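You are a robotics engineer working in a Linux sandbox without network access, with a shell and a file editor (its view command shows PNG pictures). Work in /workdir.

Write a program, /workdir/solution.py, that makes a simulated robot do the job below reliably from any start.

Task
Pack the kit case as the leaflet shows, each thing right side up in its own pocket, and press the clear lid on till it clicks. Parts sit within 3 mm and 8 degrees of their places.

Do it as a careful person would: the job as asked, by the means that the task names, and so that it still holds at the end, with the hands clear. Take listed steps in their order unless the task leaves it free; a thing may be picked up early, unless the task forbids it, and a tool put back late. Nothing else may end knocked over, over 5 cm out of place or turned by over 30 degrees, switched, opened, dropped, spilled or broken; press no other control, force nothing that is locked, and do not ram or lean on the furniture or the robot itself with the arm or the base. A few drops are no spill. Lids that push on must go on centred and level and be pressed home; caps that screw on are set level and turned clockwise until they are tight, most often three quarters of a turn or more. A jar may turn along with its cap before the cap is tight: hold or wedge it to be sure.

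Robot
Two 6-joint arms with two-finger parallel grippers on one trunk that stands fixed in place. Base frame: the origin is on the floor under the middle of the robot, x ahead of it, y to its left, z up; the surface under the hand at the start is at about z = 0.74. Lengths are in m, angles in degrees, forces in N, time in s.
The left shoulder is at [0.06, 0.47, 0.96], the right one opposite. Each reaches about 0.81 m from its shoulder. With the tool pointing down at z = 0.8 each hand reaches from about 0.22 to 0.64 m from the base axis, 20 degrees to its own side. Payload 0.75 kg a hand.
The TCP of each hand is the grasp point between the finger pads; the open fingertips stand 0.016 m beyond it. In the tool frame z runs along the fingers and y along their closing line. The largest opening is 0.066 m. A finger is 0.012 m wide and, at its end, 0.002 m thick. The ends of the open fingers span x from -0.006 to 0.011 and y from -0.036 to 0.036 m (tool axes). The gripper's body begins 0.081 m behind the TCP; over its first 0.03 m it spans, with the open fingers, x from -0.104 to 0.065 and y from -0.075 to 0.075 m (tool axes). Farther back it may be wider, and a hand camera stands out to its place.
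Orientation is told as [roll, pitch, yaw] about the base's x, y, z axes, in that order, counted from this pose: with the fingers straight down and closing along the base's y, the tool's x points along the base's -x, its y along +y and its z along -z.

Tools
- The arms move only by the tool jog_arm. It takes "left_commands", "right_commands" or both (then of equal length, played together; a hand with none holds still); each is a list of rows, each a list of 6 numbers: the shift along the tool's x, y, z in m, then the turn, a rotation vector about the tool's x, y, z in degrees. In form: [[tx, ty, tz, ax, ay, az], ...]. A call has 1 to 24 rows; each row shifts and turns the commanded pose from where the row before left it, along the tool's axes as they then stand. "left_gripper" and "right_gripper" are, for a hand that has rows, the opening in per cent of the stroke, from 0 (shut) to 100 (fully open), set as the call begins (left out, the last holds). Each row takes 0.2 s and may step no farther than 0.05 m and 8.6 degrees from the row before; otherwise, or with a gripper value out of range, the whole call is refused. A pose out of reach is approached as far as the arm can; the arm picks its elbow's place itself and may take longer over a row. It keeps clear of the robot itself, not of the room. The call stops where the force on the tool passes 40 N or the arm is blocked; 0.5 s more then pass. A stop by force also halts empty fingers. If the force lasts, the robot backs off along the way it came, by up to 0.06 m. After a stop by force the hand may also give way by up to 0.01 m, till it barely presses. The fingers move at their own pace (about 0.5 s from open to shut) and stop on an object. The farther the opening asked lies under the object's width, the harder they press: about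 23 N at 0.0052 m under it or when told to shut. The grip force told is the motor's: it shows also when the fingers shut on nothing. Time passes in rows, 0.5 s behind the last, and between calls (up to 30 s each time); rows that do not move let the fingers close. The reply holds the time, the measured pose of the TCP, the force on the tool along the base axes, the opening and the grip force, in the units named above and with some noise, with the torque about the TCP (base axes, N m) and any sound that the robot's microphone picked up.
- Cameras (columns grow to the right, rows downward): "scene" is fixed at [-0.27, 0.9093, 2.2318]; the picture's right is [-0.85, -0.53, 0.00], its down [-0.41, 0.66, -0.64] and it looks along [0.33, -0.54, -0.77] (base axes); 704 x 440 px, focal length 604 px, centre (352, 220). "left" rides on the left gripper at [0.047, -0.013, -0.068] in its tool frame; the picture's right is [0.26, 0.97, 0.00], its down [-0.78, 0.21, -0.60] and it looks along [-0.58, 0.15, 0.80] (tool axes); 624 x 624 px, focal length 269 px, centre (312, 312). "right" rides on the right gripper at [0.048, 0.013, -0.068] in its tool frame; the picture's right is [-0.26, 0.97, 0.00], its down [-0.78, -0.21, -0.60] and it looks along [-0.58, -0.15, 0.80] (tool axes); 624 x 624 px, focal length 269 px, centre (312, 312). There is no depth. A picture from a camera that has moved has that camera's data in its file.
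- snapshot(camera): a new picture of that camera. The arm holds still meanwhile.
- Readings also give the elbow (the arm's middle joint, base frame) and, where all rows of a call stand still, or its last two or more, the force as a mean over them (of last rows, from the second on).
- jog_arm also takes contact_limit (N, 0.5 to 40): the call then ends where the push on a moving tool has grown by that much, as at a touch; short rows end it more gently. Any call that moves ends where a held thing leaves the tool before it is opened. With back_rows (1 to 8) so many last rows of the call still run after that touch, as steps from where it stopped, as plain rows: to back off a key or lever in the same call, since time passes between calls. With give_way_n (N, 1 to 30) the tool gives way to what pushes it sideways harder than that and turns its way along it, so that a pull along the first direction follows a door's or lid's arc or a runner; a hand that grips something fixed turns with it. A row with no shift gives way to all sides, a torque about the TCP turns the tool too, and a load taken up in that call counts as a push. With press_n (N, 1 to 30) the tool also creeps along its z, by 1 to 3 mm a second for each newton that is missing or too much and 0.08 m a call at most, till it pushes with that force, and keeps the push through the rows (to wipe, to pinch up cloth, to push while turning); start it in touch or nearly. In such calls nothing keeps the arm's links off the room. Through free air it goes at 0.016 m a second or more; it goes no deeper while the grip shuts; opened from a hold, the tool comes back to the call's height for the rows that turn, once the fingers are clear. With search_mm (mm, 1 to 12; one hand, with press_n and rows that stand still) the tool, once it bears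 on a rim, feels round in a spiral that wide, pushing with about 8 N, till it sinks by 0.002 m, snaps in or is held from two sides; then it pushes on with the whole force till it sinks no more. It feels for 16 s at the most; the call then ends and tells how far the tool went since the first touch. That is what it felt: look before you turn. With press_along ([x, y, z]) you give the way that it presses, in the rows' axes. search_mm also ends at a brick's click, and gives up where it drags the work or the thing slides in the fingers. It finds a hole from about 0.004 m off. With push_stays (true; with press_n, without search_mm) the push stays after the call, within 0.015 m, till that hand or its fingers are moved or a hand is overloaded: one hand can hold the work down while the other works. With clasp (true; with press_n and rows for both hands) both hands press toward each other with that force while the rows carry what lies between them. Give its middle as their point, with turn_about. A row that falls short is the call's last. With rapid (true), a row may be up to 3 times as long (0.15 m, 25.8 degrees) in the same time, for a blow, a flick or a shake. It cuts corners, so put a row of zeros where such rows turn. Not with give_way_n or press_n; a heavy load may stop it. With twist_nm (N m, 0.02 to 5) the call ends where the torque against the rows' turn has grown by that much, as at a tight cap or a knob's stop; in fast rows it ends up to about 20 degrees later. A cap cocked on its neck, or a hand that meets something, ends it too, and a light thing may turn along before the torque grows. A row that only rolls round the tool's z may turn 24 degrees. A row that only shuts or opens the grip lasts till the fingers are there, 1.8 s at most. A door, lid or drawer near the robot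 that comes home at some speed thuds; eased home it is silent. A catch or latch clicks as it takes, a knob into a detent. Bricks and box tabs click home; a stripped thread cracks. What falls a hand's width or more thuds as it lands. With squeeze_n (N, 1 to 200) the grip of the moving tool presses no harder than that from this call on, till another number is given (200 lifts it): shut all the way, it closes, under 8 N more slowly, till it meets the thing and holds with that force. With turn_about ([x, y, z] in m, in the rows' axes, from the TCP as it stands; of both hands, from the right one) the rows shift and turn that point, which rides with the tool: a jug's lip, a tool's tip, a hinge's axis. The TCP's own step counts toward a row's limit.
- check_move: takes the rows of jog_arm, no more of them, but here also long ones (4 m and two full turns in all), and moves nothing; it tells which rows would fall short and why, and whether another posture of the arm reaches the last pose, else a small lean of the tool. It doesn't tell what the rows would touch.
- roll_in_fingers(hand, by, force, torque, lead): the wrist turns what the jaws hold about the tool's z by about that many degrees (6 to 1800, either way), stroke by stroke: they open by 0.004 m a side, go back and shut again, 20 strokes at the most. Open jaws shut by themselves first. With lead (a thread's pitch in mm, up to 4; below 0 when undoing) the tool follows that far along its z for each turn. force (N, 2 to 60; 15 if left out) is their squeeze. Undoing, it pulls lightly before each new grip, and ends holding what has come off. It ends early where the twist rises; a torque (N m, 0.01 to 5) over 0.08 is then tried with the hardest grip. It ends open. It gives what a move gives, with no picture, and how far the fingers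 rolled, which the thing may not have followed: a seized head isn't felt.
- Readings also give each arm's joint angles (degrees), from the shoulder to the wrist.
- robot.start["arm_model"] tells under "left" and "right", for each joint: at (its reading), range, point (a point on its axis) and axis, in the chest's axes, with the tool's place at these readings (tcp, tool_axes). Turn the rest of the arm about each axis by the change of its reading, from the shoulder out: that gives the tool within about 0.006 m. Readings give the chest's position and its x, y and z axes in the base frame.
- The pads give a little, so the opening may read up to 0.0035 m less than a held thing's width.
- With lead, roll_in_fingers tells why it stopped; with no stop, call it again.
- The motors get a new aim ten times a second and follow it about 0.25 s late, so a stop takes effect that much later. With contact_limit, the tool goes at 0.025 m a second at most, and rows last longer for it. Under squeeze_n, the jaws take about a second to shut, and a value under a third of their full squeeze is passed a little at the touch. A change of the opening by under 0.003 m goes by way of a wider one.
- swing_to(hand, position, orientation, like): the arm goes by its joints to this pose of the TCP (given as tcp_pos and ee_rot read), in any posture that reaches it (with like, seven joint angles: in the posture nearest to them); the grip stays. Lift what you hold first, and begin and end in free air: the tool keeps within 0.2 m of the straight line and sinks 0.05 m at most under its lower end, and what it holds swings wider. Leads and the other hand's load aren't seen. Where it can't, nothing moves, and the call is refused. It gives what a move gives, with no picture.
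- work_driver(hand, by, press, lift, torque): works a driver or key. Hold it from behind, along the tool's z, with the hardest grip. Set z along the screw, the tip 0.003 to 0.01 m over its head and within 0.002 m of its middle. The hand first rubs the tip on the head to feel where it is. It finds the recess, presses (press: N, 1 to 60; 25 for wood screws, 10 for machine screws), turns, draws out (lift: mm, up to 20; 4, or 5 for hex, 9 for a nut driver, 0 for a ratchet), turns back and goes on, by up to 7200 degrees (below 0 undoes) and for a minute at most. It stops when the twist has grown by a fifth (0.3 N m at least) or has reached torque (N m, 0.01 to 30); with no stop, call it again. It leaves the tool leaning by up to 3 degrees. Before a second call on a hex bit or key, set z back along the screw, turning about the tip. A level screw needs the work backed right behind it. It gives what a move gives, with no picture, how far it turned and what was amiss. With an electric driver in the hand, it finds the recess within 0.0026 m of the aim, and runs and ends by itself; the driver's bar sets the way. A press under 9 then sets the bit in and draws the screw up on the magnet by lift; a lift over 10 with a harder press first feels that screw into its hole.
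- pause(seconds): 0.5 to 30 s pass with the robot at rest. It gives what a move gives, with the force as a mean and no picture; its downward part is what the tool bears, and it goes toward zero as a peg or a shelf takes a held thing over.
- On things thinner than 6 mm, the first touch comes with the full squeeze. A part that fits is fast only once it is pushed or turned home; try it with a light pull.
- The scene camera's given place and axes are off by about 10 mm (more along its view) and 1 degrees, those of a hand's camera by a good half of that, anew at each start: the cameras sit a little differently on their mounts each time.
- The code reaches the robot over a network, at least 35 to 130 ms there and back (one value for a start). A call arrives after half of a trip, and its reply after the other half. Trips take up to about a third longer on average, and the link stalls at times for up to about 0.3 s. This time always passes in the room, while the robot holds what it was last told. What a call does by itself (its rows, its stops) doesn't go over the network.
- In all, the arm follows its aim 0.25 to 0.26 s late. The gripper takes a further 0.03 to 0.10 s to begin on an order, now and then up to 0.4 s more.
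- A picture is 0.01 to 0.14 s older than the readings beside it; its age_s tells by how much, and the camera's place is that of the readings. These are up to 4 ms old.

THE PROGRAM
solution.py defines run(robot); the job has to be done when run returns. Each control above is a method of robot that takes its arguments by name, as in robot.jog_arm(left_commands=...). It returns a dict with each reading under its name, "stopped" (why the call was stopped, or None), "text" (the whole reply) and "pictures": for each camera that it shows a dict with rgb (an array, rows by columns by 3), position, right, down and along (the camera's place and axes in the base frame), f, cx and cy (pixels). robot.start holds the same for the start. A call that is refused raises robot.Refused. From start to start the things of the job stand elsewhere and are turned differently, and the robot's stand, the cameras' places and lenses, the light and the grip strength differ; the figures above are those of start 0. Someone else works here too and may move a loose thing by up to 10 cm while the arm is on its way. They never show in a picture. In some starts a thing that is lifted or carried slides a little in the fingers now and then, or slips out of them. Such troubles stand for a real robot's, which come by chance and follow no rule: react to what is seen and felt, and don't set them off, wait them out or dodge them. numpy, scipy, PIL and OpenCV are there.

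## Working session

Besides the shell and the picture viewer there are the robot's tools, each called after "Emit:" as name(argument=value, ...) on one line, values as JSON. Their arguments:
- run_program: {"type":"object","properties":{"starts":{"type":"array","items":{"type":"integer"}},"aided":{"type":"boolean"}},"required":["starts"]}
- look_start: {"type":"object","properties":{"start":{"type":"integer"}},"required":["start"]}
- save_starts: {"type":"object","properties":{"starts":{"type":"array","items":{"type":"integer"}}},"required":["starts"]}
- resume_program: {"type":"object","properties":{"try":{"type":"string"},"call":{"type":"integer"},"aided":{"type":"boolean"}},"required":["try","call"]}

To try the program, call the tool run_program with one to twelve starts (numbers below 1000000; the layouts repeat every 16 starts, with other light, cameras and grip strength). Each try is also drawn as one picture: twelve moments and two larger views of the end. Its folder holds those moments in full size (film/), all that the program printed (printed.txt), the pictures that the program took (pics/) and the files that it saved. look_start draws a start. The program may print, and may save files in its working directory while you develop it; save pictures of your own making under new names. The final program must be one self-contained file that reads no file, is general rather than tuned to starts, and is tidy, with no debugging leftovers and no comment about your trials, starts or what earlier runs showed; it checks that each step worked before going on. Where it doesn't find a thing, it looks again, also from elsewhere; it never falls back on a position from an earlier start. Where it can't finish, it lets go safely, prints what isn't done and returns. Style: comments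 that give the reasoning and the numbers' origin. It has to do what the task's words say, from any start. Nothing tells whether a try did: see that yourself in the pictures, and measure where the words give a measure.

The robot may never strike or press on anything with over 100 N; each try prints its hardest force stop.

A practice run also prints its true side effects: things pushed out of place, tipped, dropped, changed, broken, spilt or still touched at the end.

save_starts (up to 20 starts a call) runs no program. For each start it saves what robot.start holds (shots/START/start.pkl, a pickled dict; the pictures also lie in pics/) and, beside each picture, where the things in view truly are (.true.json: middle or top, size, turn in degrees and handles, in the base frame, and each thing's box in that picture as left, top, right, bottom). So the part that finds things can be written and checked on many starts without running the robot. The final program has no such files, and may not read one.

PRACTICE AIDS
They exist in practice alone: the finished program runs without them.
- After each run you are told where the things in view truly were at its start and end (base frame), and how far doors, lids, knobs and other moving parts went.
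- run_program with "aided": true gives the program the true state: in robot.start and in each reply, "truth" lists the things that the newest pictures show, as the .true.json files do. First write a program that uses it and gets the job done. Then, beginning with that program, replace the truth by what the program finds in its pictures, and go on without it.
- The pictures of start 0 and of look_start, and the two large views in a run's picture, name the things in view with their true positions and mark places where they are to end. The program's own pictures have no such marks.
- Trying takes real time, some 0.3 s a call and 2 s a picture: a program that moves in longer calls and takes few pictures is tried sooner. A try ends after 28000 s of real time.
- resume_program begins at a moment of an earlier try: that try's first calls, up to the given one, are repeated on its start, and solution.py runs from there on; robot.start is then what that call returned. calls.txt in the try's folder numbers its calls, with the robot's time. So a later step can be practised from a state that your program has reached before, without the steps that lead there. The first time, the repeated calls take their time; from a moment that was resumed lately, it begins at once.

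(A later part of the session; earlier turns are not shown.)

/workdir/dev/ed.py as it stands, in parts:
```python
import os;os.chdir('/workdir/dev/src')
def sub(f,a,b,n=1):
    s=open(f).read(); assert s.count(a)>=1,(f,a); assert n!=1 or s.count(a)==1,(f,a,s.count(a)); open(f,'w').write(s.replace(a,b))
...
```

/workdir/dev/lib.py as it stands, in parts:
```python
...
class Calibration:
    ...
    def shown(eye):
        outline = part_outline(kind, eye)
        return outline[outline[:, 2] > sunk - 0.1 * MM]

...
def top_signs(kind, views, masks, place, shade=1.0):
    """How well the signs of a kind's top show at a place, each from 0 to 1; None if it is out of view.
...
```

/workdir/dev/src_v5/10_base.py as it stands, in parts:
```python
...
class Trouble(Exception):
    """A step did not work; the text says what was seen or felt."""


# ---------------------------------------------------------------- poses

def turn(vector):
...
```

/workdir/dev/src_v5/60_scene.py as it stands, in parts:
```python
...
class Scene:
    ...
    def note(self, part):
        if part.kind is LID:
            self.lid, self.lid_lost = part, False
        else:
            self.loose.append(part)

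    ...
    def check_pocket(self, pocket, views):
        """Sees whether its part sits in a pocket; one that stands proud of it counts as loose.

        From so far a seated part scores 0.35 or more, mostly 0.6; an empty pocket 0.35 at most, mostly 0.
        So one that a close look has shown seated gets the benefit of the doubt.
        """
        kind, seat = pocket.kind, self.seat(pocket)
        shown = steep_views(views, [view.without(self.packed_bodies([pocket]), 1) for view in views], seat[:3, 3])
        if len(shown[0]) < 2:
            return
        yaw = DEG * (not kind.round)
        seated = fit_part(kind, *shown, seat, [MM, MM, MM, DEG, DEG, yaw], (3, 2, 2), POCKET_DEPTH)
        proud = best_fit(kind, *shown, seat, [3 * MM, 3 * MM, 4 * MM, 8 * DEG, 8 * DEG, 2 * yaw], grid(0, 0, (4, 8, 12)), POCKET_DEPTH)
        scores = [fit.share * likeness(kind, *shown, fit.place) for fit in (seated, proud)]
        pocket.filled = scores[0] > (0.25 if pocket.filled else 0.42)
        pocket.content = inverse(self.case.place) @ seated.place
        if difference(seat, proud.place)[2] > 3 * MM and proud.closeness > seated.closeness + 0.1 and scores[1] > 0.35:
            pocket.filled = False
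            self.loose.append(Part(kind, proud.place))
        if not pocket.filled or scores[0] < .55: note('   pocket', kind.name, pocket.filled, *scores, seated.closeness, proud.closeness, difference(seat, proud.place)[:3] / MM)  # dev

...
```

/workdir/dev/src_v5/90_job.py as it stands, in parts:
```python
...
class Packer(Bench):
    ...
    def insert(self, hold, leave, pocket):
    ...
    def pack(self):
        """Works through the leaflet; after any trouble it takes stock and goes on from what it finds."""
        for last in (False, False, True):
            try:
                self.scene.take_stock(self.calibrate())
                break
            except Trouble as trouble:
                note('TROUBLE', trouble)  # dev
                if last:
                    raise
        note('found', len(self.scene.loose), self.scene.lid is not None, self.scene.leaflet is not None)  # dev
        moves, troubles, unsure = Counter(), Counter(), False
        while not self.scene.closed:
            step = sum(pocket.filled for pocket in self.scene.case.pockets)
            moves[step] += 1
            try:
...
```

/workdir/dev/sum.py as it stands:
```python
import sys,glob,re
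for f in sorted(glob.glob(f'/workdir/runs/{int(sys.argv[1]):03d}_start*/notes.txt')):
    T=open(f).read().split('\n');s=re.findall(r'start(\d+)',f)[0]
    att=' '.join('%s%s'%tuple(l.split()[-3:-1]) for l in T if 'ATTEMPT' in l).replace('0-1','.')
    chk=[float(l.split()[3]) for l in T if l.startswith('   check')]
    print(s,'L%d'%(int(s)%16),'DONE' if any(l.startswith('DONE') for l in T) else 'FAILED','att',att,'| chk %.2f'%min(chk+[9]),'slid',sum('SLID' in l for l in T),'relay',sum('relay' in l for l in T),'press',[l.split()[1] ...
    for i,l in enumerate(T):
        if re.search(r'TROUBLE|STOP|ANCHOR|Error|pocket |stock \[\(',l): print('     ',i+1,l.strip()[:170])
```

```bash
cd /workdir/dev && python - <<'EOF'
import sys;sys.path.insert(0,'/workdir/dev')
from ed import *
sub('10_base.py','''    """A step did not work; the text says what was seen or felt."""
''','''    """A step did not work; the text says what was seen or felt."""


SNAGS = (Trouble, ValueError, cv2.error)  # the last two come of pictures that show too little to work on
''')
sub('60_scene.py','''        if len(shown[0]) < 2:
            return
''','''        if len(shown[0]) < 2 or top_signs(kind, *shown, seat) is None:
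            return
''')
sub('90_job.py','except Trouble as trouble:','except SNAGS as trouble:',4)
sub('90_job.py',"note('TROUBLE', trouble)  # dev","note('TROUBLE', trouble, '' if isinstance(trouble, Trouble) else traceback.format_exc())  # dev",2)
EOF
sh mk.sh dev/rec.py dev/e8.py; df -h /workdir | tail -1; du -sh ../runs
```

```text
/dev/vda        252G   13G   70G  15% /
10G	../runs
```

Emit:
run_program(starts=[64,65,66,67,68,69,70,75], aided=true)

```text
start 64: the program ran to its end; ended at 726 s after 500 calls; force stops 0; side effects: none; picture: runs/028_start64/film.png
truly, at the start (base frame, m): kit case middle [0.418, -0.07, 0.751], turned -90.0 degrees; red switch box middle [0.285, -0.137, 0.751], turned 79.0 degrees; brown switch box middle [0.3, -0.511, 0.751], turned 139.0 degrees; blue switch box middle [0.258, -0.433, 0.751], turned -18.0 degrees; white controller pack middle [0.253, -0.218, 0.751], turned 99.0 degrees; white controller pack middle [0.248, -0.316, 0.751], turned 14.0 degrees; purple ball middle [0.453, 0.298, 0.757], turned 108.0 degrees; black ball seat middle [0.568, 0.12, 0.751], turned -10.0 degrees; cable tin middle [0.559, -0.037, 0.752], turned 7.0 degrees; tenting leg middle [0.356, -0.234, 0.757], turned -35.0 degrees; tenting leg middle [0.264, 0.192, 0.757], turned 30.0 degrees; tenting leg middle [0.377, 0.355, 0.757], turned 27.0 degrees; tenting leg middle [0.324, 0.31, 0.757], turned -21.0 degrees; brass knob middle [0.579, 0.031, 0.751], turned 140.0 degrees; brass knob middle [0.398, 0.262, 0.751], turned -60.0 degrees; screw vial middle [0.463, 0.148, 0.76], turned 14.0 degrees
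truly, at the end (base frame, m): kit case middle [0.419, -0.07, 0.751], turned -90.0 degrees; red switch box middle [0.48, 0.015, 0.761], turned 90.0 degrees; brown switch box middle [0.478, -0.071, 0.761], turned -90.0 degrees; blue switch box middle [0.478, -0.156, 0.761], turned 90.0 degrees; white controller pack middle [0.418, -0.132, 0.761], turned 89.0 degrees; white controller pack middle [0.417, -0.174, 0.761], turned 90.0 degrees; purple ball middle [0.419, 0.032, 0.767], turned 78.0 degrees; black ball seat middle [0.419, -0.018, 0.761], turned -31.0 degrees; cable tin middle [0.418, -0.076, 0.762], turned 27.0 degrees; tenting leg middle [0.359, -0.018, 0.767], turned -34.0 degrees; tenting leg middle [0.358, -0.045, 0.767], turned 140.0 degrees; tenting leg middle [0.359, 0.01, 0.767], turned -13.0 degrees; tenting leg middle [0.36, 0.038, 0.767], turned -60.0 degrees; brass knob middle [0.359, -0.109, 0.761], turned 110.0 degrees; brass knob middle [0.358, -0.076, 0.761], turned -50.0 degrees; screw vial middle [0.358, -0.141, 0.77], turned 23.0 degrees

start 65: the program ran to its end; ended at 759 s after 536 calls; force stops 0; side effects: none; picture: runs/028_start65/film.png
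truly, at the start (base frame, m): kit case middle [0.418, 0.03, 0.751], turned -90.0 degrees; red switch box middle [0.336, -0.303, 0.751], turned -178.0 degrees; brown switch box middle [0.368, -0.163, 0.751], turned -28.0 degrees; blue switch box middle [0.273, -0.003, 0.751], turned 125.0 degrees; white controller pack middle [0.318, -0.236, 0.751], turned -102.0 degrees; white controller pack middle [0.311, -0.399, 0.751], turned -1.0 degrees; purple ball middle [0.57, 0.363, 0.757], turned 133.0 degrees; black ball seat middle [0.354, 0.264, 0.751], turned 111.0 degrees; cable tin middle [0.565, -0.076, 0.752], turned -94.0 degrees; tenting leg middle [0.475, 0.362, 0.757], turned 48.0 degrees; tenting leg middle [0.456, 0.276, 0.757], turned 128.0 degrees; tenting leg middle [0.43, 0.209, 0.757], turned -146.0 degrees; tenting leg middle [0.324, 0.193, 0.757], turned -164.0 degrees; brass knob middle [0.256, 0.125, 0.751], turned 36.0 degrees; brass knob middle [0.241, 0.255, 0.751], turned 124.0 degrees; screw vial middle [0.536, 0.199, 0.76], turned 50.0 degrees
truly, at the end (base frame, m): kit case middle [0.421, 0.035, 0.751], turned -90.0 degrees; red switch box middle [0.481, 0.12, 0.761], turned 90.0 degrees; brown switch box middle [0.481, 0.034, 0.761], turned 90.0 degrees; blue switch box middle [0.48, -0.051, 0.761], turned 90.0 degrees; white controller pack middle [0.42, -0.028, 0.761], turned -90.0 degrees; white controller pack middle [0.42, -0.07, 0.761], turned -90.0 degrees; purple ball middle [0.42, 0.136, 0.767], turned 82.0 degrees; black ball seat middle [0.421, 0.087, 0.761], turned 91.0 degrees; cable tin middle [0.421, 0.028, 0.762], turned -85.0 degrees; tenting leg middle [0.361, 0.086, 0.767], turned -2.0 degrees; tenting leg middle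 [0.361, 0.059, 0.767], turned 87.0 degrees; tenting leg middle [0.361, 0.115, 0.767], turned -175.0 degrees; tenting leg middle [0.361, 0.143, 0.767], turned 175.0 degrees; brass knob middle [0.36, -0.004, 0.761], turned 95.0 degrees; brass knob middle [0.36, 0.028, 0.761], turned 3.0 degrees; screw vial middle [0.36, -0.036, 0.77], turned 18.0 degrees

start 66: the program ran to its end; ended at 748 s after 530 calls; force stops 0; side effects: none; picture: runs/028_start66/film.png
truly, at the start (base frame, m): kit case middle [0.488, -0.063, 0.751], turned -173.0 degrees; red switch box middle [0.445, -0.419, 0.751], turned -95.0 degrees; brown switch box middle [0.387, -0.508, 0.751], turned 109.0 degrees; blue switch box middle [0.456, -0.225, 0.751], turned -84.0 degrees; white controller pack middle [0.436, -0.341, 0.751], turned 59.0 degrees; white controller pack middle [0.359, -0.283, 0.751], turned -32.0 degrees; purple ball middle [0.617, 0.292, 0.757], turned -141.0 degrees; black ball seat middle [0.687, 0.348, 0.751], turned 38.0 degrees; cable tin middle [0.473, 0.373, 0.752], turned 159.0 degrees; tenting leg middle [0.422, 0.086, 0.757], turned 9.0 degrees; tenting leg middle [0.398, 0.172, 0.757], turned 144.0 degrees; tenting leg middle [0.573, 0.115, 0.757], turned -107.0 degrees; tenting leg middle [0.324, 0.346, 0.757], turned 23.0 degrees; brass knob middle [0.473, 0.26, 0.751], turned -163.0 degrees; brass knob middle [0.544, 0.285, 0.751], turned 27.0 degrees; screw vial middle [0.555, 0.22, 0.76], turned -91.0 degrees
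truly, at the end (base frame, m): kit case middle [0.492, -0.061, 0.751], turned -174.0 degrees; red switch box middle [0.582, -0.111, 0.761], turned -174.0 degrees; brown switch box middle [0.499, -0.121, 0.761], turned -174.0 degrees; blue switch box middle [0.414, -0.13, 0.761], turned -173.0 degrees; white controller pack middle [0.388, -0.073, 0.761], turned -174.0 degrees; white controller pack middle [0.43, -0.068, 0.761], turned 6.0 degrees; purple ball middle [0.592, -0.049, 0.767], turned 137.0 degrees; black ball seat middle [0.543, -0.055, 0.761], turned -55.0 degrees; cable tin middle [0.486, -0.062, 0.762], turned -165.0 degrees; tenting leg middle [0.565, 0.007, 0.767], turned -28.0 degrees; tenting leg middle [0.536, 0.005, 0.767], turned -180.0 degrees; tenting leg middle [0.593, 0.01, 0.767], turned -101.0 degrees; tenting leg middle [0.509, 0.001, 0.767], turned 88.0 degrees; brass knob middle [0.445, -0.006, 0.761], turned -137.0 degrees; brass knob middle [0.477, -0.002, 0.761], turned -6.0 degrees; screw vial middle [0.414, -0.009, 0.77], turned -84.0 degrees

start 67: the program ran to its end; ended at 1128 s after 767 calls; force stops 0; side effects: none; picture: runs/028_start67/film.png
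truly, at the start (base frame, m): kit case middle [0.487, -0.122, 0.751], turned 1.0 degrees; red switch box middle [0.454, -0.398, 0.751], turned -10.0 degrees; brown switch box middle [0.432, -0.509, 0.751], turned -14.0 degrees; blue switch box middle [0.445, -0.455, 0.751], turned 11.0 degrees; white controller pack middle [0.41, -0.309, 0.751], turned -45.0 degrees; white controller pack middle [0.353, -0.272, 0.751], turned 0.0 degrees; purple ball middle [0.676, 0.296, 0.757], turned -69.0 degrees; black ball seat middle [0.422, 0.216, 0.751], turned -112.0 degrees; cable tin middle [0.388, 0.328, 0.752], turned -99.0 degrees; tenting leg middle [0.492, 0.265, 0.757], turned 68.0 degrees; tenting leg middle [0.572, 0.143, 0.757], turned 151.0 degrees; tenting leg middle [0.651, 0.101, 0.757], turned -158.0 degrees; tenting leg middle [0.366, 0.136, 0.757], turned -156.0 degrees; brass knob middle [0.485, 0.196, 0.751], turned -115.0 degrees; brass knob middle [0.747, 0.228, 0.751], turned 42.0 degrees; screw vial middle [0.651, 0.16, 0.76], turned 62.0 degrees
truly, at the end (base frame, m): kit case middle [0.488, -0.121, 0.751], turned 1.0 degrees; red switch box middle [0.401, -0.063, 0.761], turned 1.0 degrees; brown switch box middle [0.487, -0.061, 0.761], turned 1.0 degrees; blue switch box middle [0.572, -0.061, 0.761], turned -180.0 degrees; white controller pack middle [0.591, -0.121, 0.761], turned -179.0 degrees; white controller pack middle [0.55, -0.12, 0.761], turned 1.0 degrees; purple ball middle [0.385, -0.122, 0.767], turned -98.0 degrees; black ball seat middle [0.435, -0.122, 0.761], turned -161.0 degrees; cable tin middle [0.494, -0.121, 0.762], turned -158.0 degrees; tenting leg middle [0.436, -0.182, 0.767], turned -21.0 degrees; tenting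 leg middle [0.409, -0.183, 0.767], turned 81.0 degrees; tenting leg middle [0.381, -0.182, 0.767], turned 65.0 degrees; tenting leg middle [0.464, -0.182, 0.767], turned 165.0 degrees; brass knob middle [0.527, -0.181, 0.761], turned 166.0 degrees; brass knob middle [0.495, -0.182, 0.761], turned -98.0 degrees; screw vial middle [0.56, -0.181, 0.77], turned 14.0 degrees

start 68: the program ran to its end; ended at 1049 s after 709 calls; force stops 0; side effects: none; picture: runs/028_start68/film.png
truly, at the start (base frame, m): kit case middle [0.454, -0.071, 0.751], turned -8.0 degrees; red switch box middle [0.319, -0.236, 0.751], turned 177.0 degrees; brown switch box middle [0.384, -0.501, 0.751], turned 113.0 degrees; blue switch box middle [0.514, -0.257, 0.751], turned 24.0 degrees; white controller pack middle [0.293, -0.31, 0.751], turned 6.0 degrees; white controller pack middle [0.372, -0.364, 0.751], turned 70.0 degrees; purple ball middle [0.379, 0.235, 0.757], turned -154.0 degrees; black ball seat middle [0.644, 0.241, 0.751], turned 76.0 degrees; cable tin middle [0.424, 0.335, 0.752], turned 119.0 degrees; tenting leg middle [0.484, 0.079, 0.757], turned 50.0 degrees; tenting leg middle [0.371, 0.109, 0.757], turned 160.0 degrees; tenting leg middle [0.561, 0.399, 0.757], turned 100.0 degrees; tenting leg middle [0.575, 0.218, 0.757], turned 127.0 degrees; brass knob middle [0.256, 0.025, 0.751], turned -97.0 degrees; brass knob middle [0.345, 0.181, 0.751], turned 95.0 degrees; screw vial middle [0.327, 0.271, 0.76], turned -83.0 degrees
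truly, at the end (base frame, m): kit case middle [0.459, -0.073, 0.751], turned -9.0 degrees; red switch box middle [0.385, -0.001, 0.761], turned 171.0 degrees; brown switch box middle [0.469, -0.015, 0.761], turned -9.0 degrees; blue switch box middle [0.552, -0.028, 0.761], turned -10.0 degrees; white controller pack middle [0.52, -0.084, 0.761], turned 171.0 degrees; white controller pack middle [0.562, -0.091, 0.761], turned -9.0 degrees; purple ball middle [0.358, -0.057, 0.767], turned 175.0 degrees; black ball seat middle [0.408, -0.065, 0.761], turned 57.0 degrees; cable tin middle [0.465, -0.074, 0.762], turned 168.0 degrees; tenting leg middle [0.371, -0.12, 0.767], turned 50.0 degrees; tenting leg middle [0.425, -0.129, 0.767], turned 120.0 degrees; tenting leg middle [0.398, -0.124, 0.767], turned 40.0 degrees; tenting leg middle [0.343, -0.115, 0.767], turned 117.0 degrees; brass knob middle [0.488, -0.139, 0.761], turned -127.0 degrees; brass knob middle [0.456, -0.134, 0.761], turned 76.0 degrees; screw vial middle [0.519, -0.145, 0.77], turned -123.0 degrees

start 69: the program ran to its end; ended at 1049 s after 702 calls; force stops 0; side effects: none; picture: runs/028_start69/film.png
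truly, at the start (base frame, m): kit case middle [0.518, -0.197, 0.751], turned 179.0 degrees; red switch box middle [0.327, -0.309, 0.751], turned -85.0 degrees; brown switch box middle [0.401, -0.584, 0.751], turned 94.0 degrees; blue switch box middle [0.456, -0.38, 0.751], turned -98.0 degrees; white controller pack middle [0.397, -0.369, 0.751], turned -157.0 degrees; white controller pack middle [0.336, -0.415, 0.751], turned -104.0 degrees; purple ball middle [0.307, -0.191, 0.757], turned 10.0 degrees; black ball seat middle [0.537, 0.218, 0.751], turned -130.0 degrees; cable tin middle [0.336, 0.157, 0.752], turned 105.0 degrees; tenting leg middle [0.614, 0.046, 0.757], turned -4.0 degrees; tenting leg middle [0.336, -0.107, 0.757], turned -64.0 degrees; tenting leg middle [0.293, -0.142, 0.757], turned 132.0 degrees; tenting leg middle [0.581, 0.057, 0.757], turned -172.0 degrees; brass knob middle [0.489, 0.043, 0.751], turned -76.0 degrees; brass knob middle [0.556, -0.053, 0.751], turned -55.0 degrees; screw vial middle [0.472, -0.006, 0.76], turned -45.0 degrees
truly, at the end (base frame, m): kit case middle [0.522, -0.196, 0.751], turned 179.0 degrees; red switch box middle [0.606, -0.257, 0.761], turned 180.0 degrees; brown switch box middle [0.521, -0.257, 0.761], turned 179.0 degrees; blue switch box middle [0.436, -0.256, 0.761], turned 179.0 degrees; white controller pack middle [0.418, -0.196, 0.761], turned 0.0 degrees; white controller pack middle [0.46, -0.195, 0.761], turned -1.0 degrees; purple ball middle [0.624, -0.198, 0.767], turned -42.0 degrees; black ball seat middle [0.575, -0.197, 0.761], turned 123.0 degrees; cable tin middle [0.516, -0.197, 0.762], turned 75.0 degrees; tenting leg middle [0.547, -0.136, 0.767], turned -116.0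 degrees; tenting leg middle [0.632, -0.138, 0.767], turned -116.0 degrees; tenting leg middle [0.604, -0.137, 0.767], turned 71.0 degrees; tenting leg middle [0.576, -0.137, 0.767], turned 95.0 degrees; brass knob middle [0.483, -0.136, 0.761], turned 20.0 degrees; brass knob middle [0.516, -0.136, 0.761], turned -36.0 degrees; screw vial middle [0.451, -0.136, 0.77], turned -66.0 degrees

start 70: the program ran to its end; ended at 872 s after 574 calls; force stops 0; side effects: none; picture: runs/028_start70/film.png
truly, at the start (base frame, m): kit case middle [0.463, -0.073, 0.751], turned -83.0 degrees; red switch box middle [0.351, -0.406, 0.751], turned 130.0 degrees; brown switch box middle [0.395, -0.564, 0.751], turned -109.0 degrees; blue switch box middle [0.292, -0.201, 0.751], turned 114.0 degrees; white controller pack middle [0.461, -0.347, 0.751], turned -173.0 degrees; white controller pack middle [0.425, -0.277, 0.751], turned 171.0 degrees; purple ball middle [0.388, 0.242, 0.757], turned 152.0 degrees; black ball seat middle [0.474, 0.134, 0.751], turned 68.0 degrees; cable tin middle [0.376, 0.171, 0.752], turned 97.0 degrees; tenting leg middle [0.601, 0.078, 0.757], turned -103.0 degrees; tenting leg middle [0.301, 0.04, 0.757], turned 34.0 degrees; tenting leg middle [0.334, -0.091, 0.757], turned 173.0 degrees; tenting leg middle [0.321, 0.266, 0.757], turned -124.0 degrees; brass knob middle [0.404, 0.109, 0.751], turned -94.0 degrees; brass knob middle [0.608, 0.028, 0.751], turned 42.0 degrees; screw vial middle [0.588, 0.269, 0.76], turned 54.0 degrees
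truly, at the end (base frame, m): kit case middle [0.463, -0.072, 0.751], turned -84.0 degrees; red switch box middle [0.513, 0.019, 0.761], turned 96.0 degrees; brown switch box middle [0.523, -0.066, 0.761], turned -84.0 degrees; blue switch box middle [0.532, -0.15, 0.761], turned 96.0 degrees; white controller pack middle [0.474, -0.176, 0.761], turned 97.0 degrees; white controller pack middle [0.469, -0.134, 0.761], turned 96.0 degrees; purple ball middle [0.452, 0.03, 0.767], turned 118.0 degrees; black ball seat middle [0.457, -0.02, 0.761], turned 56.0 degrees; cable tin middle [0.463, -0.079, 0.762], turned 90.0 degrees; tenting leg middle [0.4, -0.055, 0.767], turned -143.0 degrees; tenting leg middle [0.392, 0.028, 0.767], turned 51.0 degrees; tenting leg middle [0.394, 0.0, 0.767], turned 179.0 degrees; tenting leg middle [0.397, -0.027, 0.767], turned -146.0 degrees; brass knob middle [0.405, -0.086, 0.761], turned -67.0 degrees; brass knob middle [0.408, -0.117, 0.761], turned -2.0 degrees; screw vial middle [0.411, -0.15, 0.77], turned 41.0 degrees

start 75: the program ran to its end; ended at 699 s after 506 calls; force stops 0; side effects: none; picture: runs/028_start75/film.png
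truly, at the start (base frame, m): kit case middle [0.402, -0.098, 0.751], turned 175.0 degrees; red switch box middle [0.331, -0.413, 0.751], turned -76.0 degrees; brown switch box middle [0.263, -0.53, 0.751], turned 78.0 degrees; blue switch box middle [0.381, -0.248, 0.751], turned -147.0 degrees; white controller pack middle [0.244, -0.33, 0.751], turned 53.0 degrees; white controller pack middle [0.273, -0.438, 0.751], turned 123.0 degrees; purple ball middle [0.564, 0.132, 0.757], turned 16.0 degrees; black ball seat middle [0.335, 0.141, 0.751], turned 6.0 degrees; cable tin middle [0.481, 0.066, 0.752], turned -50.0 degrees; tenting leg middle [0.697, 0.207, 0.757], turned 139.0 degrees; tenting leg middle [0.628, 0.194, 0.757], turned 140.0 degrees; tenting leg middle [0.4, 0.108, 0.757], turned -46.0 degrees; tenting leg middle [0.277, 0.17, 0.757], turned 93.0 degrees; brass knob middle [0.34, 0.239, 0.751], turned -120.0 degrees; brass knob middle [0.64, 0.324, 0.751], turned 32.0 degrees; screw vial middle [0.413, 0.191, 0.76], turned -78.0 degrees
truly, at the end (base frame, m): kit case middle [0.404, -0.097, 0.751], turned 175.0 degrees; red switch box middle [0.483, -0.164, 0.761], turned -6.0 degrees; brown switch box middle [0.397, -0.157, 0.761], turned -6.0 degrees; blue switch box middle [0.313, -0.149, 0.761], turned 175.0 degrees; white controller pack middle [0.3, -0.087, 0.761], turned 174.0 degrees; white controller pack middle [0.341, -0.091, 0.761], turned 174.0 degrees; purple ball middle [0.507, -0.107, 0.767], turned -50.0 degrees; black ball seat middle [0.455, -0.102, 0.761], turned -49.0 degrees; cable tin middle [0.398, -0.096, 0.762], turned -66.0 degrees; tenting leg middle [0.433, -0.039, 0.767], turned 132.0 degrees; tenting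 leg middle [0.49, -0.045, 0.767], turned 124.0 degrees; tenting leg middle [0.518, -0.047, 0.767], turned -62.0 degrees; tenting leg middle [0.461, -0.042, 0.767], turned 147.0 degrees; brass knob middle [0.371, -0.033, 0.761], turned -106.0 degrees; brass knob middle [0.402, -0.036, 0.761], turned -13.0 degrees; screw vial middle [0.339, -0.031, 0.77], turned -84.0 degrees
```

```bash
cd /workdir && python dev/sum.py 28
```

```text
64 L0 DONE att 00 01 00 01 01 . 00 00 00 02 00 00 00 00 00 02 00 | chk 0.83 slid 0 relay 1 press ['8', '13']
65 L1 DONE att 00 01 00 00 00 00 00 01 00 01 00 00 00 00 00 00 01 | chk 0.78 slid 2 relay 1 press ['8', '13', '18']
      35 TROUBLE the brown switch box is not as it was
66 L2 DONE att 01 00 00 00 02 00 00 00 00 01 00 01 10 00 00 00 00 | chk 0.61 slid 2 relay 2 press ['8', '13']
67 L3 DONE att 00 00 01 00 00 00 01 01 00 01 01 01 00 01 01 02 00 | chk 0.77 slid 3 relay 9 press ['8', '13']
      428 TROUBLE the tenting leg does not go in
      430 pocket ball seat True 0.49 0.49 0.77 0.77 [-0.9 0.6 0.2]
      431 pocket tenting leg False -0.00 -0.04 0.17 0.15 [0.9 -0.4 6.8]
      432 stock [('tenting leg', 1)]
      439 TROUBLE the tenting leg is not as it was
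      441 pocket tenting leg True 0.50 0.55 0.63 0.75 [-0.8 5.4 1.2]
      442 pocket tenting leg True 0.47 0.49 0.75 0.79 [1.8 -0.4 0.7]
      443 pocket tenting leg False 0.18 0.18 0.33 0.34 [0.5 0.3 1.8]
      467 pocket ball True 0.52 0.61 0.43 0.46 [0.3 0.3 -0.8]
      468 pocket tenting leg True 0.54 0.62 0.75 0.84 [1.6 1.9 0.5]
      469 pocket tenting leg True 0.55 0.60 0.74 0.83 [2.0 -1.9 0.7]
68 L4 DONE att 00 00 00 . 00 00 00 00 00 01 00 00 01 00 00 01 00 01 | chk 0.26 slid 3 relay 6 press ['8', '13']
      163 TROUBLE the controller pack does not seem to sit in its pocket
      165 pocket controller pack False 0.05 0.02 0.23 0.41 [0.2 -7.7 8.8]
      166 stock [('controller pack', 1)]
      178 pocket controller pack False 0.00 0.00 0.13 0.17 [4.0 -0.4 3.0]
      282 TROUBLE the knob is not as it was
69 L5 DONE att 00 00 00 00 01 . 00 00 00 01 03 00 01 00 00 01 00 | chk 0.80 slid 2 relay 6 press ['8', '13', '18']
      66 TROUBLE the cable tin is not as it was
      68 stock [('ball seat', 1)]
      236 STOP stopped in row 8 (right hand): the held thing left the tool; the commanded pose is now the measured one
      238 STOP stopped in row 8 (right hand): the held thing left the tool; the commanded pose is now the measured one time: 566.9
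      248 TROUBLE the right arm stopped in row 8 (right hand): the held thing left the tool; the commanded pose is now the measured one
      250 pocket knob False 0.00 0.00 0.21 0.24 [-0.4 -1.0 1.8]
      251 stock [('knob', 1)]
      271 pocket knob False 0.00 0.00 0.16 0.20 [-0.3 -0.1 3.0]
      386 pocket ball seat True 0.55 0.55 0.79 0.80 [-1.0 0.3 0.0]
70 L6 DONE att 01 02 00 00 00 00 00 00 01 01 00 11 01 00 01 00 00 | chk 0.68 slid 1 relay 2 press ['8', '13']
      75 TROUBLE the cable tin is not as it was
      77 stock [('cable tin', 1)]
75 L11 DONE att 00 00 00 00 01 . 01 00 00 00 01 02 00 01 . 01 00 | chk 0.83 slid 0 relay 1 press ['8', '13', '18']
```

```bash
cd /workdir && sed -n 372,470p runs/028_start67/notes.txt | cut -c1-210
```

```text
   line [-0.2 -0.9 0.0] 3.39
   line [-0.3 -0.3 0.0] 3.50
   sink [-1.1 -0.1 -2.0] [-0.2, -0.2, -0.1] inside 6.00
   bear 0 [-0.2 -0.2 -2.6] [-2.1, -1.4, 12.5]
   bear 1 [0.1 -0.3 -2.7] [-5.3, -5.6, 11.9]
   bear 2 [1.9 -0.3 -3.4] [6.9, 5.5, 10.8]
   bear 3 [2.2 -0.3 -4.9] [-3.1, -4.4, 15.0]
   hand 185 23 0.01 [-0.0 0.0 -0.0 -0.0] | 0.84 [-0.1 -0.0 0.2 6.2] gap 14.90
   SLID
   case 185 35 0.92 [0.1 -0.2 0.0] [-0.0 -0.0 -0.0]
   line [0.3 -1.5 0.0] 7.03
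   line [0.3 -0.5 0.0] 7.26
   sink [-1.0 0.3 -2.0] [0.2, -0.4, -2.3] inside 6.00
   bear 0 [0.4 0.1 -2.3] [-4.9, -5.6, 9.8]
   bear 1 [0.6 0.0 -2.4] [-4.0, -4.4, 11.4]
   bear 2 [1.2 -0.3 -2.4] [0.6, -1.1, 11.3]
   bear 3 [1.3 -0.6 -2.6] [-4.7, -6.2, 17.1]
   hand 186 24 0.60 [0.2 0.0 0.3 0.2] | 0.78 [-0.3 -0.1 -0.6 3.9] gap 14.90
   case 186 37 0.70 [0.0 0.1 -0.0] [-0.0 -0.0 0.0]
   line [-1.1 -4.3 0.0] 7.26
   line [-0.2 0.4 0.0] 7.99
   sink [1.3 -0.2 -2.2] [-3.6, -4.4, -1.0] inside 6.00
   bear 0 [1.7 -0.5 -2.5] [-5.3, -4.5, 12.2]
   bear 1 [2.2 -0.5 -2.7] [-7.0, -8.9, 14.2]
   bear 2 [2.7 -0.6 -2.8] [-0.1, -2.3, 12.5]
   bear 3 [3.1 -0.9 -3.1] [-2.9, -4.7, 18.7]
   hand 187 22 0.47 [0.4 0.1 0.5 0.4] | 0.72 [-0.3 -0.1 -0.4 5.0] gap 14.90
   SLID
   case 187 36 0.92 [0.4 -0.1 0.0] [-0.0 -0.0 -0.0]
   line [0.1 -1.3 0.0] 4.88
   line [0.4 -1.2 0.0] 5.10
   line [0.5 2.0 0.0] 5.79
   sink [-3.4 -0.9 -2.4] [2.1, 0.2, -0.5] inside 6.00
   bear 0 [-3.0 -0.7 -2.6] [-7.5, -4.7, 10.7]
   bear 1 [-2.4 -0.6 -2.8] [-5.6, -5.7, 13.9]
   bear 2 [-0.9 -0.4 -3.1] [0.4, -1.6, 13.5]
   bear 3 [-0.7 -0.6 -4.1] [-7.5, -9.4, 19.1]
   hand 188 25 0.52 [0.3 0.3 0.4 0.3] | 0.71 [-0.2 -0.0 0.3 2.8] gap 14.90
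   case 188 36 0.72 [-0.1 0.1 -0.0] [-0.0 -0.0 0.0]
   line [2.7 -2.7 0.0] 4.78
   line [-0.1 0.2 0.0] 5.21
   sink [-1.0 1.2 -3.0] [1.0, 0.1, -1.6] inside 6.00
   bear 0 [0.0 1.2 -3.4] [-9.5, -9.6, 11.7]
   bear 1 [0.4 1.3 -3.5] [-6.8, -8.1, 11.6]
   bear 2 [1.0 1.5 -3.4] [-0.5, -2.1, 11.3]
   bear 3 [0.5 1.3 -3.7] [-6.8, -7.9, 17.4]
   hand 189 27 0.06 [0.2 -0.2 0.2 0.2] | 0.79 [-0.2 -0.0 0.7 2.6] gap 14.90
   SLID
   case 189 36 0.92 [0.0 -0.1 0.0] [-0.1 -0.0 0.0]
   line [-4.0 -4.0 0.0] 5.36
   line [0.1 0.2 0.0] 6.97
   sink [-0.3 -2.8 -2.8] [-1.2, -2.7, -1.2] inside 6.00
   bear 0 [0.6 -2.7 -3.3] [-5.2, -4.0, 12.7]
   bear 1 [0.9 -2.4 -3.4] [-3.1, -3.6, 14.0]
   bear 2 [1.0 -2.2 -3.5] [-3.5, -4.2, 11.2]
   bear 3 [1.0 -2.1 -3.6] [-7.4, -5.6, 18.0]
TROUBLE the tenting leg does not go in 
find_case 298 0.69
   pocket ball seat True 0.49 0.49 0.77 0.77 [-0.9 0.6 0.2]
   pocket tenting leg False -0.00 -0.04 0.17 0.15 [0.9 -0.4 6.8]
   stock [('tenting leg', 1)]
   move 3.70 [330.0 0.0] J [60.0 41.9 84.4 0.4 40.6 3.0]
   hand 206 49 0.40 [0.1 0.1 -0.0 0.3] | 0.42 [-0.3 0.0 0.0 1.1] gap 14.90
   spot 206 26 1.00
   down [-0.1 0.1 -1.3] [0.2 -0.1 -0.2]
tenting leg right tilt 0 lean 0 cost 0.53  [330.0 0.1] t 948.70
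   sight 207 33 0.49 [-7.9 0.7 -0.6] [0.0 -0.0 0.0]
TROUBLE the tenting leg is not as it was 
find_case 419 0.62
   pocket tenting leg True 0.50 0.55 0.63 0.75 [-0.8 5.4 1.2]
   pocket tenting leg True 0.47 0.49 0.75 0.79 [1.8 -0.4 0.7]
   pocket tenting leg False 0.18 0.18 0.33 0.34 [0.5 0.3 1.8]
   stock []
tenting leg right tilt 0 lean 0 cost 0.54  [324.8 -6.3] t 1000.90
   sight 224 40 0.54 [1.0 0.2 -1.0] [-0.0 0.0 0.0]
   sight 225 90 0.58 [-0.2 -0.2 0.7] [-0.0 -0.0 0.0]
   sight 226 143 0.61 [-0.0 -0.1 0.0] [-0.0 -0.0 0.0]
   off [1.3 0.3 0.1] held 227 45 0.52 [-0.0 -0.8 0.2] [0.2 0.1 0.0] gap 14.90
   move 0.37 False J [40.9 31.8 100.2 1.3 48.7 22.8]
   hand 228 46 0.47 [-0.1 -0.0 -0.0 0.2] | 0.57 [-0.7 -0.0 0.2 1.0] gap 14.90
   case 228 56 0.74 [-0.2 -0.4 0.7] [-0.1 0.1 0.1]
   hand 229 25 0.80 [-0.0 -0.0 -0.1 0.1] | 0.80 [0.0 -0.0 -0.3 0.3] gap 14.90
   case 229 91 0.80 [0.1 -0.0 0.1] [-0.1 -0.0 0.0]
   line [-0.8 -2.9 0.0] 4.37
   line [0.4 -0.5 0.0] 4.49
   sink [-0.8 -0.4 -0.7] [1.3, 1.1, -0.3] inside 6.00
   bear 0 [0.4 -0.3 -1.5] [-2.2, -3.2, 9.4]
   bear 1 [-0.3 -0.4 -4.1] [-5.6, -4.2, 6.8]
   bear 2 [-0.7 -0.5 -8.3] [5.9, 2.4, 4.1]
   hand 230 21 0.88 [-0.1 -0.0 0.2 -0.4] | 0.96 [-0.2 -0.0 0.7 -0.8] gap 14.90
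   ATTEMPT tenting leg 0 2 8.13
   deep [1.0 0.1 -8.2] 11.00
   case 231 46 0.85 [0.1 -0.1 0.0] [-0.0 -0.0 -0.0]
   check 231 36 0.92 0.88 [1.2 0.8 0.2] [-0.2 0.1 -0.0]
find_case 396 0.66
   pocket ball True 0.52 0.61 0.43 0.46 [0.3 0.3 -0.8]
   pocket tenting leg True 0.54 0.62 0.75 0.84 [1.6 1.9 0.5]
   pocket tenting leg True 0.55 0.60 0.74 0.83 [2.0 -1.9 0.7]
   stock []
```

```bash
cd /workdir && sed -n 140,200p runs/028_start68/notes.txt | cut -c1-230; echo; sed -n 62,80p runs/028_start69/notes.txt | cut -c1-230; echo; sed -n 228,285p runs/028_start69/notes.txt | cut -c1-230; echo; sed -n 70,84p runs/028_start70/notes.txt | cut -c1-230
```

```text
   hand 90 64 0.74 [0.2 0.0 0.1 0.0] | 0.80 [0.8 -0.0 -0.1 -2.1] gap 24.60
   ATTEMPT controller pack 0 0 7.09
   deep [-0.2 -1.0 -7.1] 6.04
   case 91 92 0.64 [2.7 -1.6 0.8] [0.4 -0.0 -0.2]
   check 91 77 0.94 0.89 [-0.2 -0.5 0.1] [0.0 -0.0 0.2]
controller pack right tilt -10 lean 0 cost 3.12  [297.8 -314.3] t 357.90
   sight 92 104 0.94 [0.6 -0.4 -0.7] [-0.0 -0.0 -0.5]
   sight 93 191 0.88 [0.0 -0.0 0.2] [-0.0 -0.0 0.1]
   off [1.3 -0.1 -0.8] held 94 76 0.79 [0.2 -0.1 0.6] [0.2 -0.8 0.2] gap 24.60
   move 2.13 False J [37.6 60.6 45.2 8.2 68.6 -47.2]
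   hand 95 77 0.83 [-0.1 0.0 0.0 -0.3] | 0.83 [-0.1 0.0 0.0 -0.4] gap 24.60
   case 95 67 0.78 [-0.0 0.0 0.3] [0.0 -0.0 0.2]
   hand 96 66 0.85 [0.1 -0.0 -0.1 -0.6] | 0.87 [0.4 -0.0 -0.3 -0.9] gap 24.60
   case 96 112 0.81 [0.0 -0.1 0.6] [0.0 0.1 0.0]
   line [0.4 -1.5 0.0] 3.83
   line [0.1 -0.4 0.0] 4.15
   sink [-1.3 0.8 -3.5] [5.9, 4.6, -0.7] inside 5.94
   bear 0 [-0.6 1.0 -7.7] [-14.4, -11.7, 6.0]
   hand 97 62 0.84 [0.1 0.0 -0.1 -0.4] | 0.87 [0.4 0.0 -0.4 -0.8] gap 24.60
   ATTEMPT controller pack 0 0 7.77
   deep [-0.6 1.0 -7.8] 6.99
   case 98 45 0.68 [1.6 -1.2 0.3] [-0.0 -0.0 -0.6]
   check 98 92 0.26 0.23 [-0.1 1.3 0.1] [-0.1 -0.0 0.2]
TROUBLE the controller pack does not seem to sit in its pocket 
find_case 1185 0.78
   pocket controller pack False 0.05 0.02 0.23 0.41 [0.2 -7.7 8.8]
   stock [('controller pack', 1)]
   fallen controller pack [115, 116, 117, 118] [520.0 -100.0 782.0] [523.2 -88.8 767.8] lean 18.56 close 0.66 top [1.0 0.0 1.0] merit 0.66 other 0.56
   righting 14.00 0.54 0.07 0.00 to lean 0.00 tilt -0.00 span 40.00
controller pack right tilt -19 lean 19 cost 0.61 relay [526.8 -89.4] t 461.40
   sight 119 68 0.60 [0.1 -3.3 -0.2] [-1.0 -0.1 0.3]
   sight 120 158 0.72 [-0.1 2.7 0.2] [-0.9 0.3 0.1]
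   sight 121 231 0.71 [0.1 -0.1 -0.0] [-0.1 -0.3 0.1]
   off [1.0 -0.7 0.9] held 122 89 0.56 [-0.5 0.1 0.3] [-0.0 0.0 0.1] gap 38.50
   righting 14.00 0.00 0.11 0.00 to lean 0.00 tilt 0.12 span 40.00
   move 0.11 [420.0 -450.0] J [3.3 25.9 117.1 1.5 38.2 1.4]
   down [0.6 0.5 0.6] [-0.1 -0.1 0.2]
find_case 1352 0.88
   pocket controller pack False 0.00 0.00 0.13 0.17 [4.0 -0.4 3.0]
   stock []
controller pack right tilt -10 lean 0 cost 3.18  [420.2 -449.6] t 538.20
   sight 140 98 0.88 [0.3 -0.3 -0.3] [0.0 -0.0 -0.0]
   sight 141 182 0.85 [0.1 0.0 0.2] [0.0 -0.0 0.0]
   off [1.4 0.2 0.5] held 142 79 0.72 [-0.0 -0.0 0.5] [0.2 0.3 0.4] gap 24.60
   move 2.06 False J [37.1 59.2 47.9 9.3 66.4 -47.5]
   hand 143 79 0.76 [-0.3 0.1 0.2 0.3] | 0.77 [-0.3 0.0 0.2 0.4] gap 24.60
   case 143 66 0.76 [-0.1 0.1 -0.0] [-0.0 -0.1 0.1]
   hand 144 66 0.75 [-0.0 0.0 0.1 -0.1] | 0.77 [0.3 0.0 -0.2 -1.8] gap 24.60
   case 144 106 0.73 [0.1 0.3 -0.0] [-0.1 -0.1 -0.0]
   line [1.3 -0.7 -0.0] 4.51
   line [0.5 0.3 -0.1] 4.50
   sink [-1.4 0.9 -3.9] [-13.3, -10.0, -2.4] inside 6.00
   bear 0 [-0.4 0.7 -8.5] [6.0, 3.9, 7.4]
   hand 145 60 0.70 [-0.0 0.0 0.0 0.0] | 0.75 [0.4 0.0 -0.4 -1.8] gap 24.60
   ATTEMPT controller pack 0 0 8.40
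   deep [-0.6 0.8 -8.4] 8.28
   case 146 43 0.68 [-0.8 -0.2 0.3] [0.0 -0.0 -0.1]
   check 146 92 0.87 0.83 [-0.6 0.7 0.2] [-0.1 0.2 0.0]
lube pot left tilt -40 lean 0 cost 6.89 relay [713.3 204.3] t 574.10
   sight 147 85 0.98 [-2.5 1.1 1.3] [0.0 0.0 0.0]
   sight 148 172 0.98 [0.2 -0.0 -0.2] [0.0 0.0 0.0]

   case 59 213 0.86 [0.1 0.3 0.1] [0.1 -0.1 0.0]
   check 59 49 1.00 0.97 [0.9 0.0 -0.0] [-0.0 0.0 -0.2]
cable tin left tilt 0 lean 0 cost 3.81 relay [333.1 159.5] t 233.20
   sight 60 3 0.04 [-1.7 -3.6 -0.0] [0.0 -0.0 -0.0]
TROUBLE the cable tin is not as it was 
find_case 2144 0.92
   stock [('ball seat', 1)]
   fallen ball seat [77, 78, 79, 80] [532.0 218.0 774.0] [534.1 219.1 751.4] lean 0.37 close 0.89 top [1.0 0.2 1.0] merit 0.89 other 0.72
cable tin right tilt -15 lean 0 cost 1.16  [318.4 97.4] t 319.10
   sight 81 58 0.70 [-0.0 -0.7 0.7] [0.0 0.0 -0.0]
   sight 82 123 0.74 [-0.1 0.0 0.0] [-0.0 0.0 -0.0]
   sight 83 178 0.72 [0.0 -0.0 0.1] [-0.0 0.0 -0.0]
   off [-0.4 -0.0 -1.6] held 84 60 0.40 [0.9 0.1 0.2] [0.2 0.3 -0.0] gap 48.10
   move 0.61 False J [31.3 38.8 89.8 1.0 34.3 -9.1]
   hand 85 60 0.54 [-0.3 -0.1 0.2 0.1] | 0.76 [-0.9 0.1 1.8 -0.1] gap 48.10
   SLID
   case 85 172 0.75 [-0.4 0.4 0.4] [0.2 0.1 0.0]
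   hand 86 40 0.81 [0.0 -0.2 0.1 0.3] | 0.86 [-0.3 -0.0 0.3 0.7] gap 48.10
   case 86 383 0.76 [0.0 0.1 0.5] [0.2 -0.0 -0.0]

   deep [1.0 0.1 -4.3] 4.46
   case 141 172 0.87 [-0.1 0.2 0.4] [0.3 0.2 -0.0]
   check 141 87 0.80 0.74 [0.0 -0.0 0.2] [-0.1 -0.0 -0.0]
knob right tilt -25 lean 0 cost 3.39  [485.9 44.4] t 556.00
   sight 142 116 0.97 [-0.1 -0.7 0.9] [0.0 -0.0 0.0]
   sight 143 233 0.97 [0.1 0.1 -0.2] [0.0 -0.0 0.0]
   off [0.7 0.1 0.4] held 144 75 0.94 [-0.1 0.1 0.3] [-0.1 -0.0 0.0] gap 20.50
   move 2.30 False J [45.9 40.5 90.1 -33.5 34.0 70.7]
   STOP stopped in row 8 (right hand): the held thing left the tool; the commanded pose is now the measured one 
stopped in row 8 (right hand): the held thing left the tool; the commanded pose is now the measured one 
STOP stopped in row 8 (right hand): the held thing left the tool; the commanded pose is now the measured one time: 566.9
left_tcp_pos: [0.3034, 0.5163, 1.0231]
left_ee_rot: [-2.8, -1.5, -1.8]
left_force: [0.0, 0.3, 0.7]
left_torque: [0.02, -0.07, 0.05]
left_finger_gap: 0.0659
left_grasp_force: 0.1
left_joint angles: [-13.3, -21.1, 0.0, 118.5, 3.1, 82.0, -15.6]
left_elbow: [0.0089, 0.4579, 1.261]
right_tcp_
TROUBLE the right arm stopped in row 8 (right hand): the held thing left the tool; the commanded pose is now the measured one 
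find_case 1173 0.80
   pocket knob False 0.00 0.00 0.21 0.24 [-0.4 -1.0 1.8]
   stock [('knob', 1)]
   fallen knob [161, 162, 163, 164] [512.0 36.0 750.0] [512.2 36.6 751.4] lean 89.31 close 0.65 top [0.7 0.1 1.0] merit 0.65 other 0.54
   righting 14.00 1.44 0.32 11.72 to lean 90.00 tilt 10.00 span 22.00
knob right tilt -40 lean 89 cost 13.48 relay [501.9 40.7] t 647.10
   sight 165 62 0.94 [-0.8 -0.9 -0.0] [-0.5 1.1 0.0]
   sight 166 108 0.88 [-0.4 -0.6 -0.0] [-0.0 -0.3 -0.0]
   sight 167 150 0.79 [0.3 0.4 0.2] [2.5 -1.5 0.0]
   off [-0.3 0.0 0.3] held 168 26 0.85 [-0.0 -0.3 0.1] [0.0 -0.0 -0.0] gap 21.10
   righting 14.00 0.00 0.35 11.72 to lean 90.00 tilt 9.99 span 22.00
   move 12.08 [420.0 -559.0] J [-13.5 31.8 106.3 -4.4 49.6 -11.4]
   down [-1.3 0.7 0.9] [-0.2 -0.1 -0.1]
   righting 14.00 1.42 0.71 0.00 to lean 0.00 tilt 40.00 span 22.00
knob right tilt -49 lean 90 cost 2.13 relay [419.1 -558.2] t 688.90
   sight 170 113 0.96 [0.2 -0.1 0.6] [0.0 -0.2 0.0]
   sight 171 198 0.95 [0.1 -0.0 -0.2] [0.1 0.2 0.0]
   off [1.5 0.2 1.4] held 172 57 0.87 [-0.5 -0.1 0.0] [0.3 -0.1 -0.0] gap 20.70
   righting 14.00 0.00 0.76 0.00 to lean 0.00 tilt 40.14 span 22.00
   move 0.76 [420.0 -570.0] J [-33.3 41.1 100.3 34.3 65.9 34.4]
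   down [1.0 -1.0 0.9] [-0.0 0.2 -0.3]
find_case 1163 0.84
   pocket knob False 0.00 0.00 0.16 0.20 [-0.3 -0.1 3.0]
   stock []
knob right tilt 5 lean 0 cost 0.51  [420.1 -570.4] t 767.50
   sight 190 107 0.92 [0.2 -0.3 0.5] [-0.0 -0.0 -0.0]
   sight 191 211 0.91 [-0.0 0.0 -0.0] [-0.0 -0.0 -0.0]
   off [-0.6 0.1 0.3] held 192 66 0.86 [0.7 0.1 0.0] [0.1 0.1 0.0] gap 20.50
   move 0.43 False J [37.9 52.7 61.3 1.4 68.2 38.0]
   hand 193 66 0.90 [-0.1 0.1 0.2 0.1] | 0.90 [-0.2 0.1 0.4 0.0] gap 20.50
   case 193 154 0.98 [0.1 -0.1 0.5] [0.0 -0.1 0.1]
   hand 194 50 0.92 [0.0 -0.0 0.1 -0.1] | 0.92 [-0.1 0.0 0.4 -0.0] gap 20.50
   case 194 282 0.94 [0.0 0.1 0.5] [-0.1 -0.1 -0.0]
   line [-0.1 -0.9 0.0] 2.43
   line [0.4 0.4 0.0] 3.25
   sink [-0.1 -0.4 -4.8] [4.7, 3.8, -1.4] inside 6.00
   bear 0 [-0.3 -0.4 -9.2] [-7.2, -6.5, 3.8]

   spot 62 38 1.00
   down [1.1 -3.2 1.2] [0.1 -0.2 -0.1]
cable tin right tilt -10 lean 0 cost 1.09  [301.2 86.8] t 274.20
   sight 63 59 0.73 [0.3 0.8 1.9] [-0.0 -0.0 0.0]
   sight 64 77 0.47 [0.2 -0.7 -0.6] [-0.0 -0.0 0.0]
TROUBLE the cable tin is not as it was 
find_case 1736 0.89
   stock [('cable tin', 1)]
   fallen cable tin [81, 82, 83, 84] [294.0 86.0 766.0] [302.2 86.7 752.6] lean 0.57 close 0.69 top [1.0 0.0] merit 0.69 other 0.45
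cable tin right tilt -10 lean 1 cost 1.95  [302.3 86.7] t 366.00
   sight 85 64 0.79 [0.6 0.2 0.3] [0.0 -0.0 0.0]
   sight 86 119 0.74 [-0.2 0.0 -0.2] [0.0 -0.0 0.0]
   off [-0.7 -0.6 -1.0] held 87 60 0.62 [-0.8 -0.1 0.5] [0.1 0.4 0.0] gap 48.70
   move 0.40 False J [44.7 48.8 69.5 -2.1 52.3 -5.2]
   hand 88 60 0.71 [-0.2 0.2 0.1 0.4] | 0.74 [-0.8 0.1 0.6 1.3] gap 48.70
```

```bash
cd /workdir/dev && cat t20.py; sed -n 355,372p ../runs/028_start67/notes.txt | cut -c1-200; python t20.py 28 67:182,183,184,185,186,187,188,189,206,207 68:96,97,98,115,116
```

```text
from ld import *
def show(run,s,idx,size=300,span=1.3):
    L=load(run,s);out=[]
    for i in idx:
        v=view(L,i);k,P=subject(v)
        im=v.rgb.copy()
        out.append(label(crop(v,P,k,size,span=span),f'{s}:{i}'))
    return out
if __name__=='__main__':
    a=sys.argv[1:];ims=[]
    for t in a[1:]:
        s,r=t.split(':');ims+=show(a[0],int(s),[int(x) for x in r.split(',')])
    sheet(ims,5)
tenting leg left tilt -40 lean 0 cost 6.11 relay [655.8 100.0] t 772.70
   sight 176 70 0.82 [-0.5 0.2 0.6] [-0.0 -0.0 -0.0]
   sight 177 146 0.86 [-0.2 0.0 0.2] [-0.0 -0.0 0.0]
   off [1.0 -0.9 0.9] held 178 55 0.83 [0.1 0.3 0.2] [0.4 -0.2 0.0] gap 14.90
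   move 4.81 [330.0 0.0] J [-44.7 50.1 76.2 -51.3 60.8 108.7]
   hand 179 56 0.93 [-0.1 -0.0 0.0 -0.1] | 0.94 [-0.1 -0.0 0.0 -0.2] gap 14.90
   spot 179 32 1.00
   down [0.7 -0.5 1.0] [0.2 -0.1 0.3]
tenting leg right tilt 0 lean 0 cost 0.56  [330.4 -0.1] t 797.20
   sight 180 40 0.53 [-0.9 0.9 -0.9] [-0.0 -0.0 0.0]
   sight 181 88 0.57 [0.2 -0.2 0.4] [0.0 -0.0 -0.0]
   off [0.5 0.4 0.8] held 182 44 0.45 [0.3 -0.9 -0.1] [0.1 0.0 -0.0] gap 14.90
   move 0.37 False J [40.8 31.6 100.4 1.5 48.6 22.5]
   hand 183 44 0.45 [-0.1 0.0 0.0 0.0] | 0.59 [-0.9 0.0 0.5 0.7] gap 14.90
   case 183 55 0.76 [-0.2 -0.2 0.7] [-0.1 0.1 -0.0]
   hand 184 23 0.85 [-0.1 -0.0 -0.0 -0.0] | 0.87 [-0.6 -0.0 0.3 0.5] gap 14.90
   case 184 88 0.75 [-0.1 0.3 1.0] [0.1 0.3 0.1]
   line [-0.2 -0.9 0.0] 3.39Traceback (most recent call last):
  File "/workdir/dev/t20.py", line 12, in <module>
    s,r=t.split(':');ims+=show(a[0],int(s),[int(x) for x in r.split(',')])
                          ~~~~^^^^^^^^^^^^^^^^^^^^^^^^^^^^^^^^^^^^^^^^^^^^
  File "/workdir/dev/t20.py", line 5, in show
    v=view(L,i);k,P=subject(v)
                ^^^
TypeError: cannot unpack non-iterable NoneType object
```

```bash
cd /workdir/dev && python t20.py 28 67:180,181,182,183,184,185,186,187,188,189,206,207 68:96,97,98
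```

```text
Traceback (most recent call last):
  File "/workdir/dev/t20.py", line 12, in <module>
    s,r=t.split(':');ims+=show(a[0],int(s),[int(x) for x in r.split(',')])
                          ~~~~^^^^^^^^^^^^^^^^^^^^^^^^^^^^^^^^^^^^^^^^^^^^
  File "/workdir/dev/t20.py", line 5, in show
    v=view(L,i);k,P=subject(v)
                ^^^
TypeError: cannot unpack non-iterable NoneType object
```

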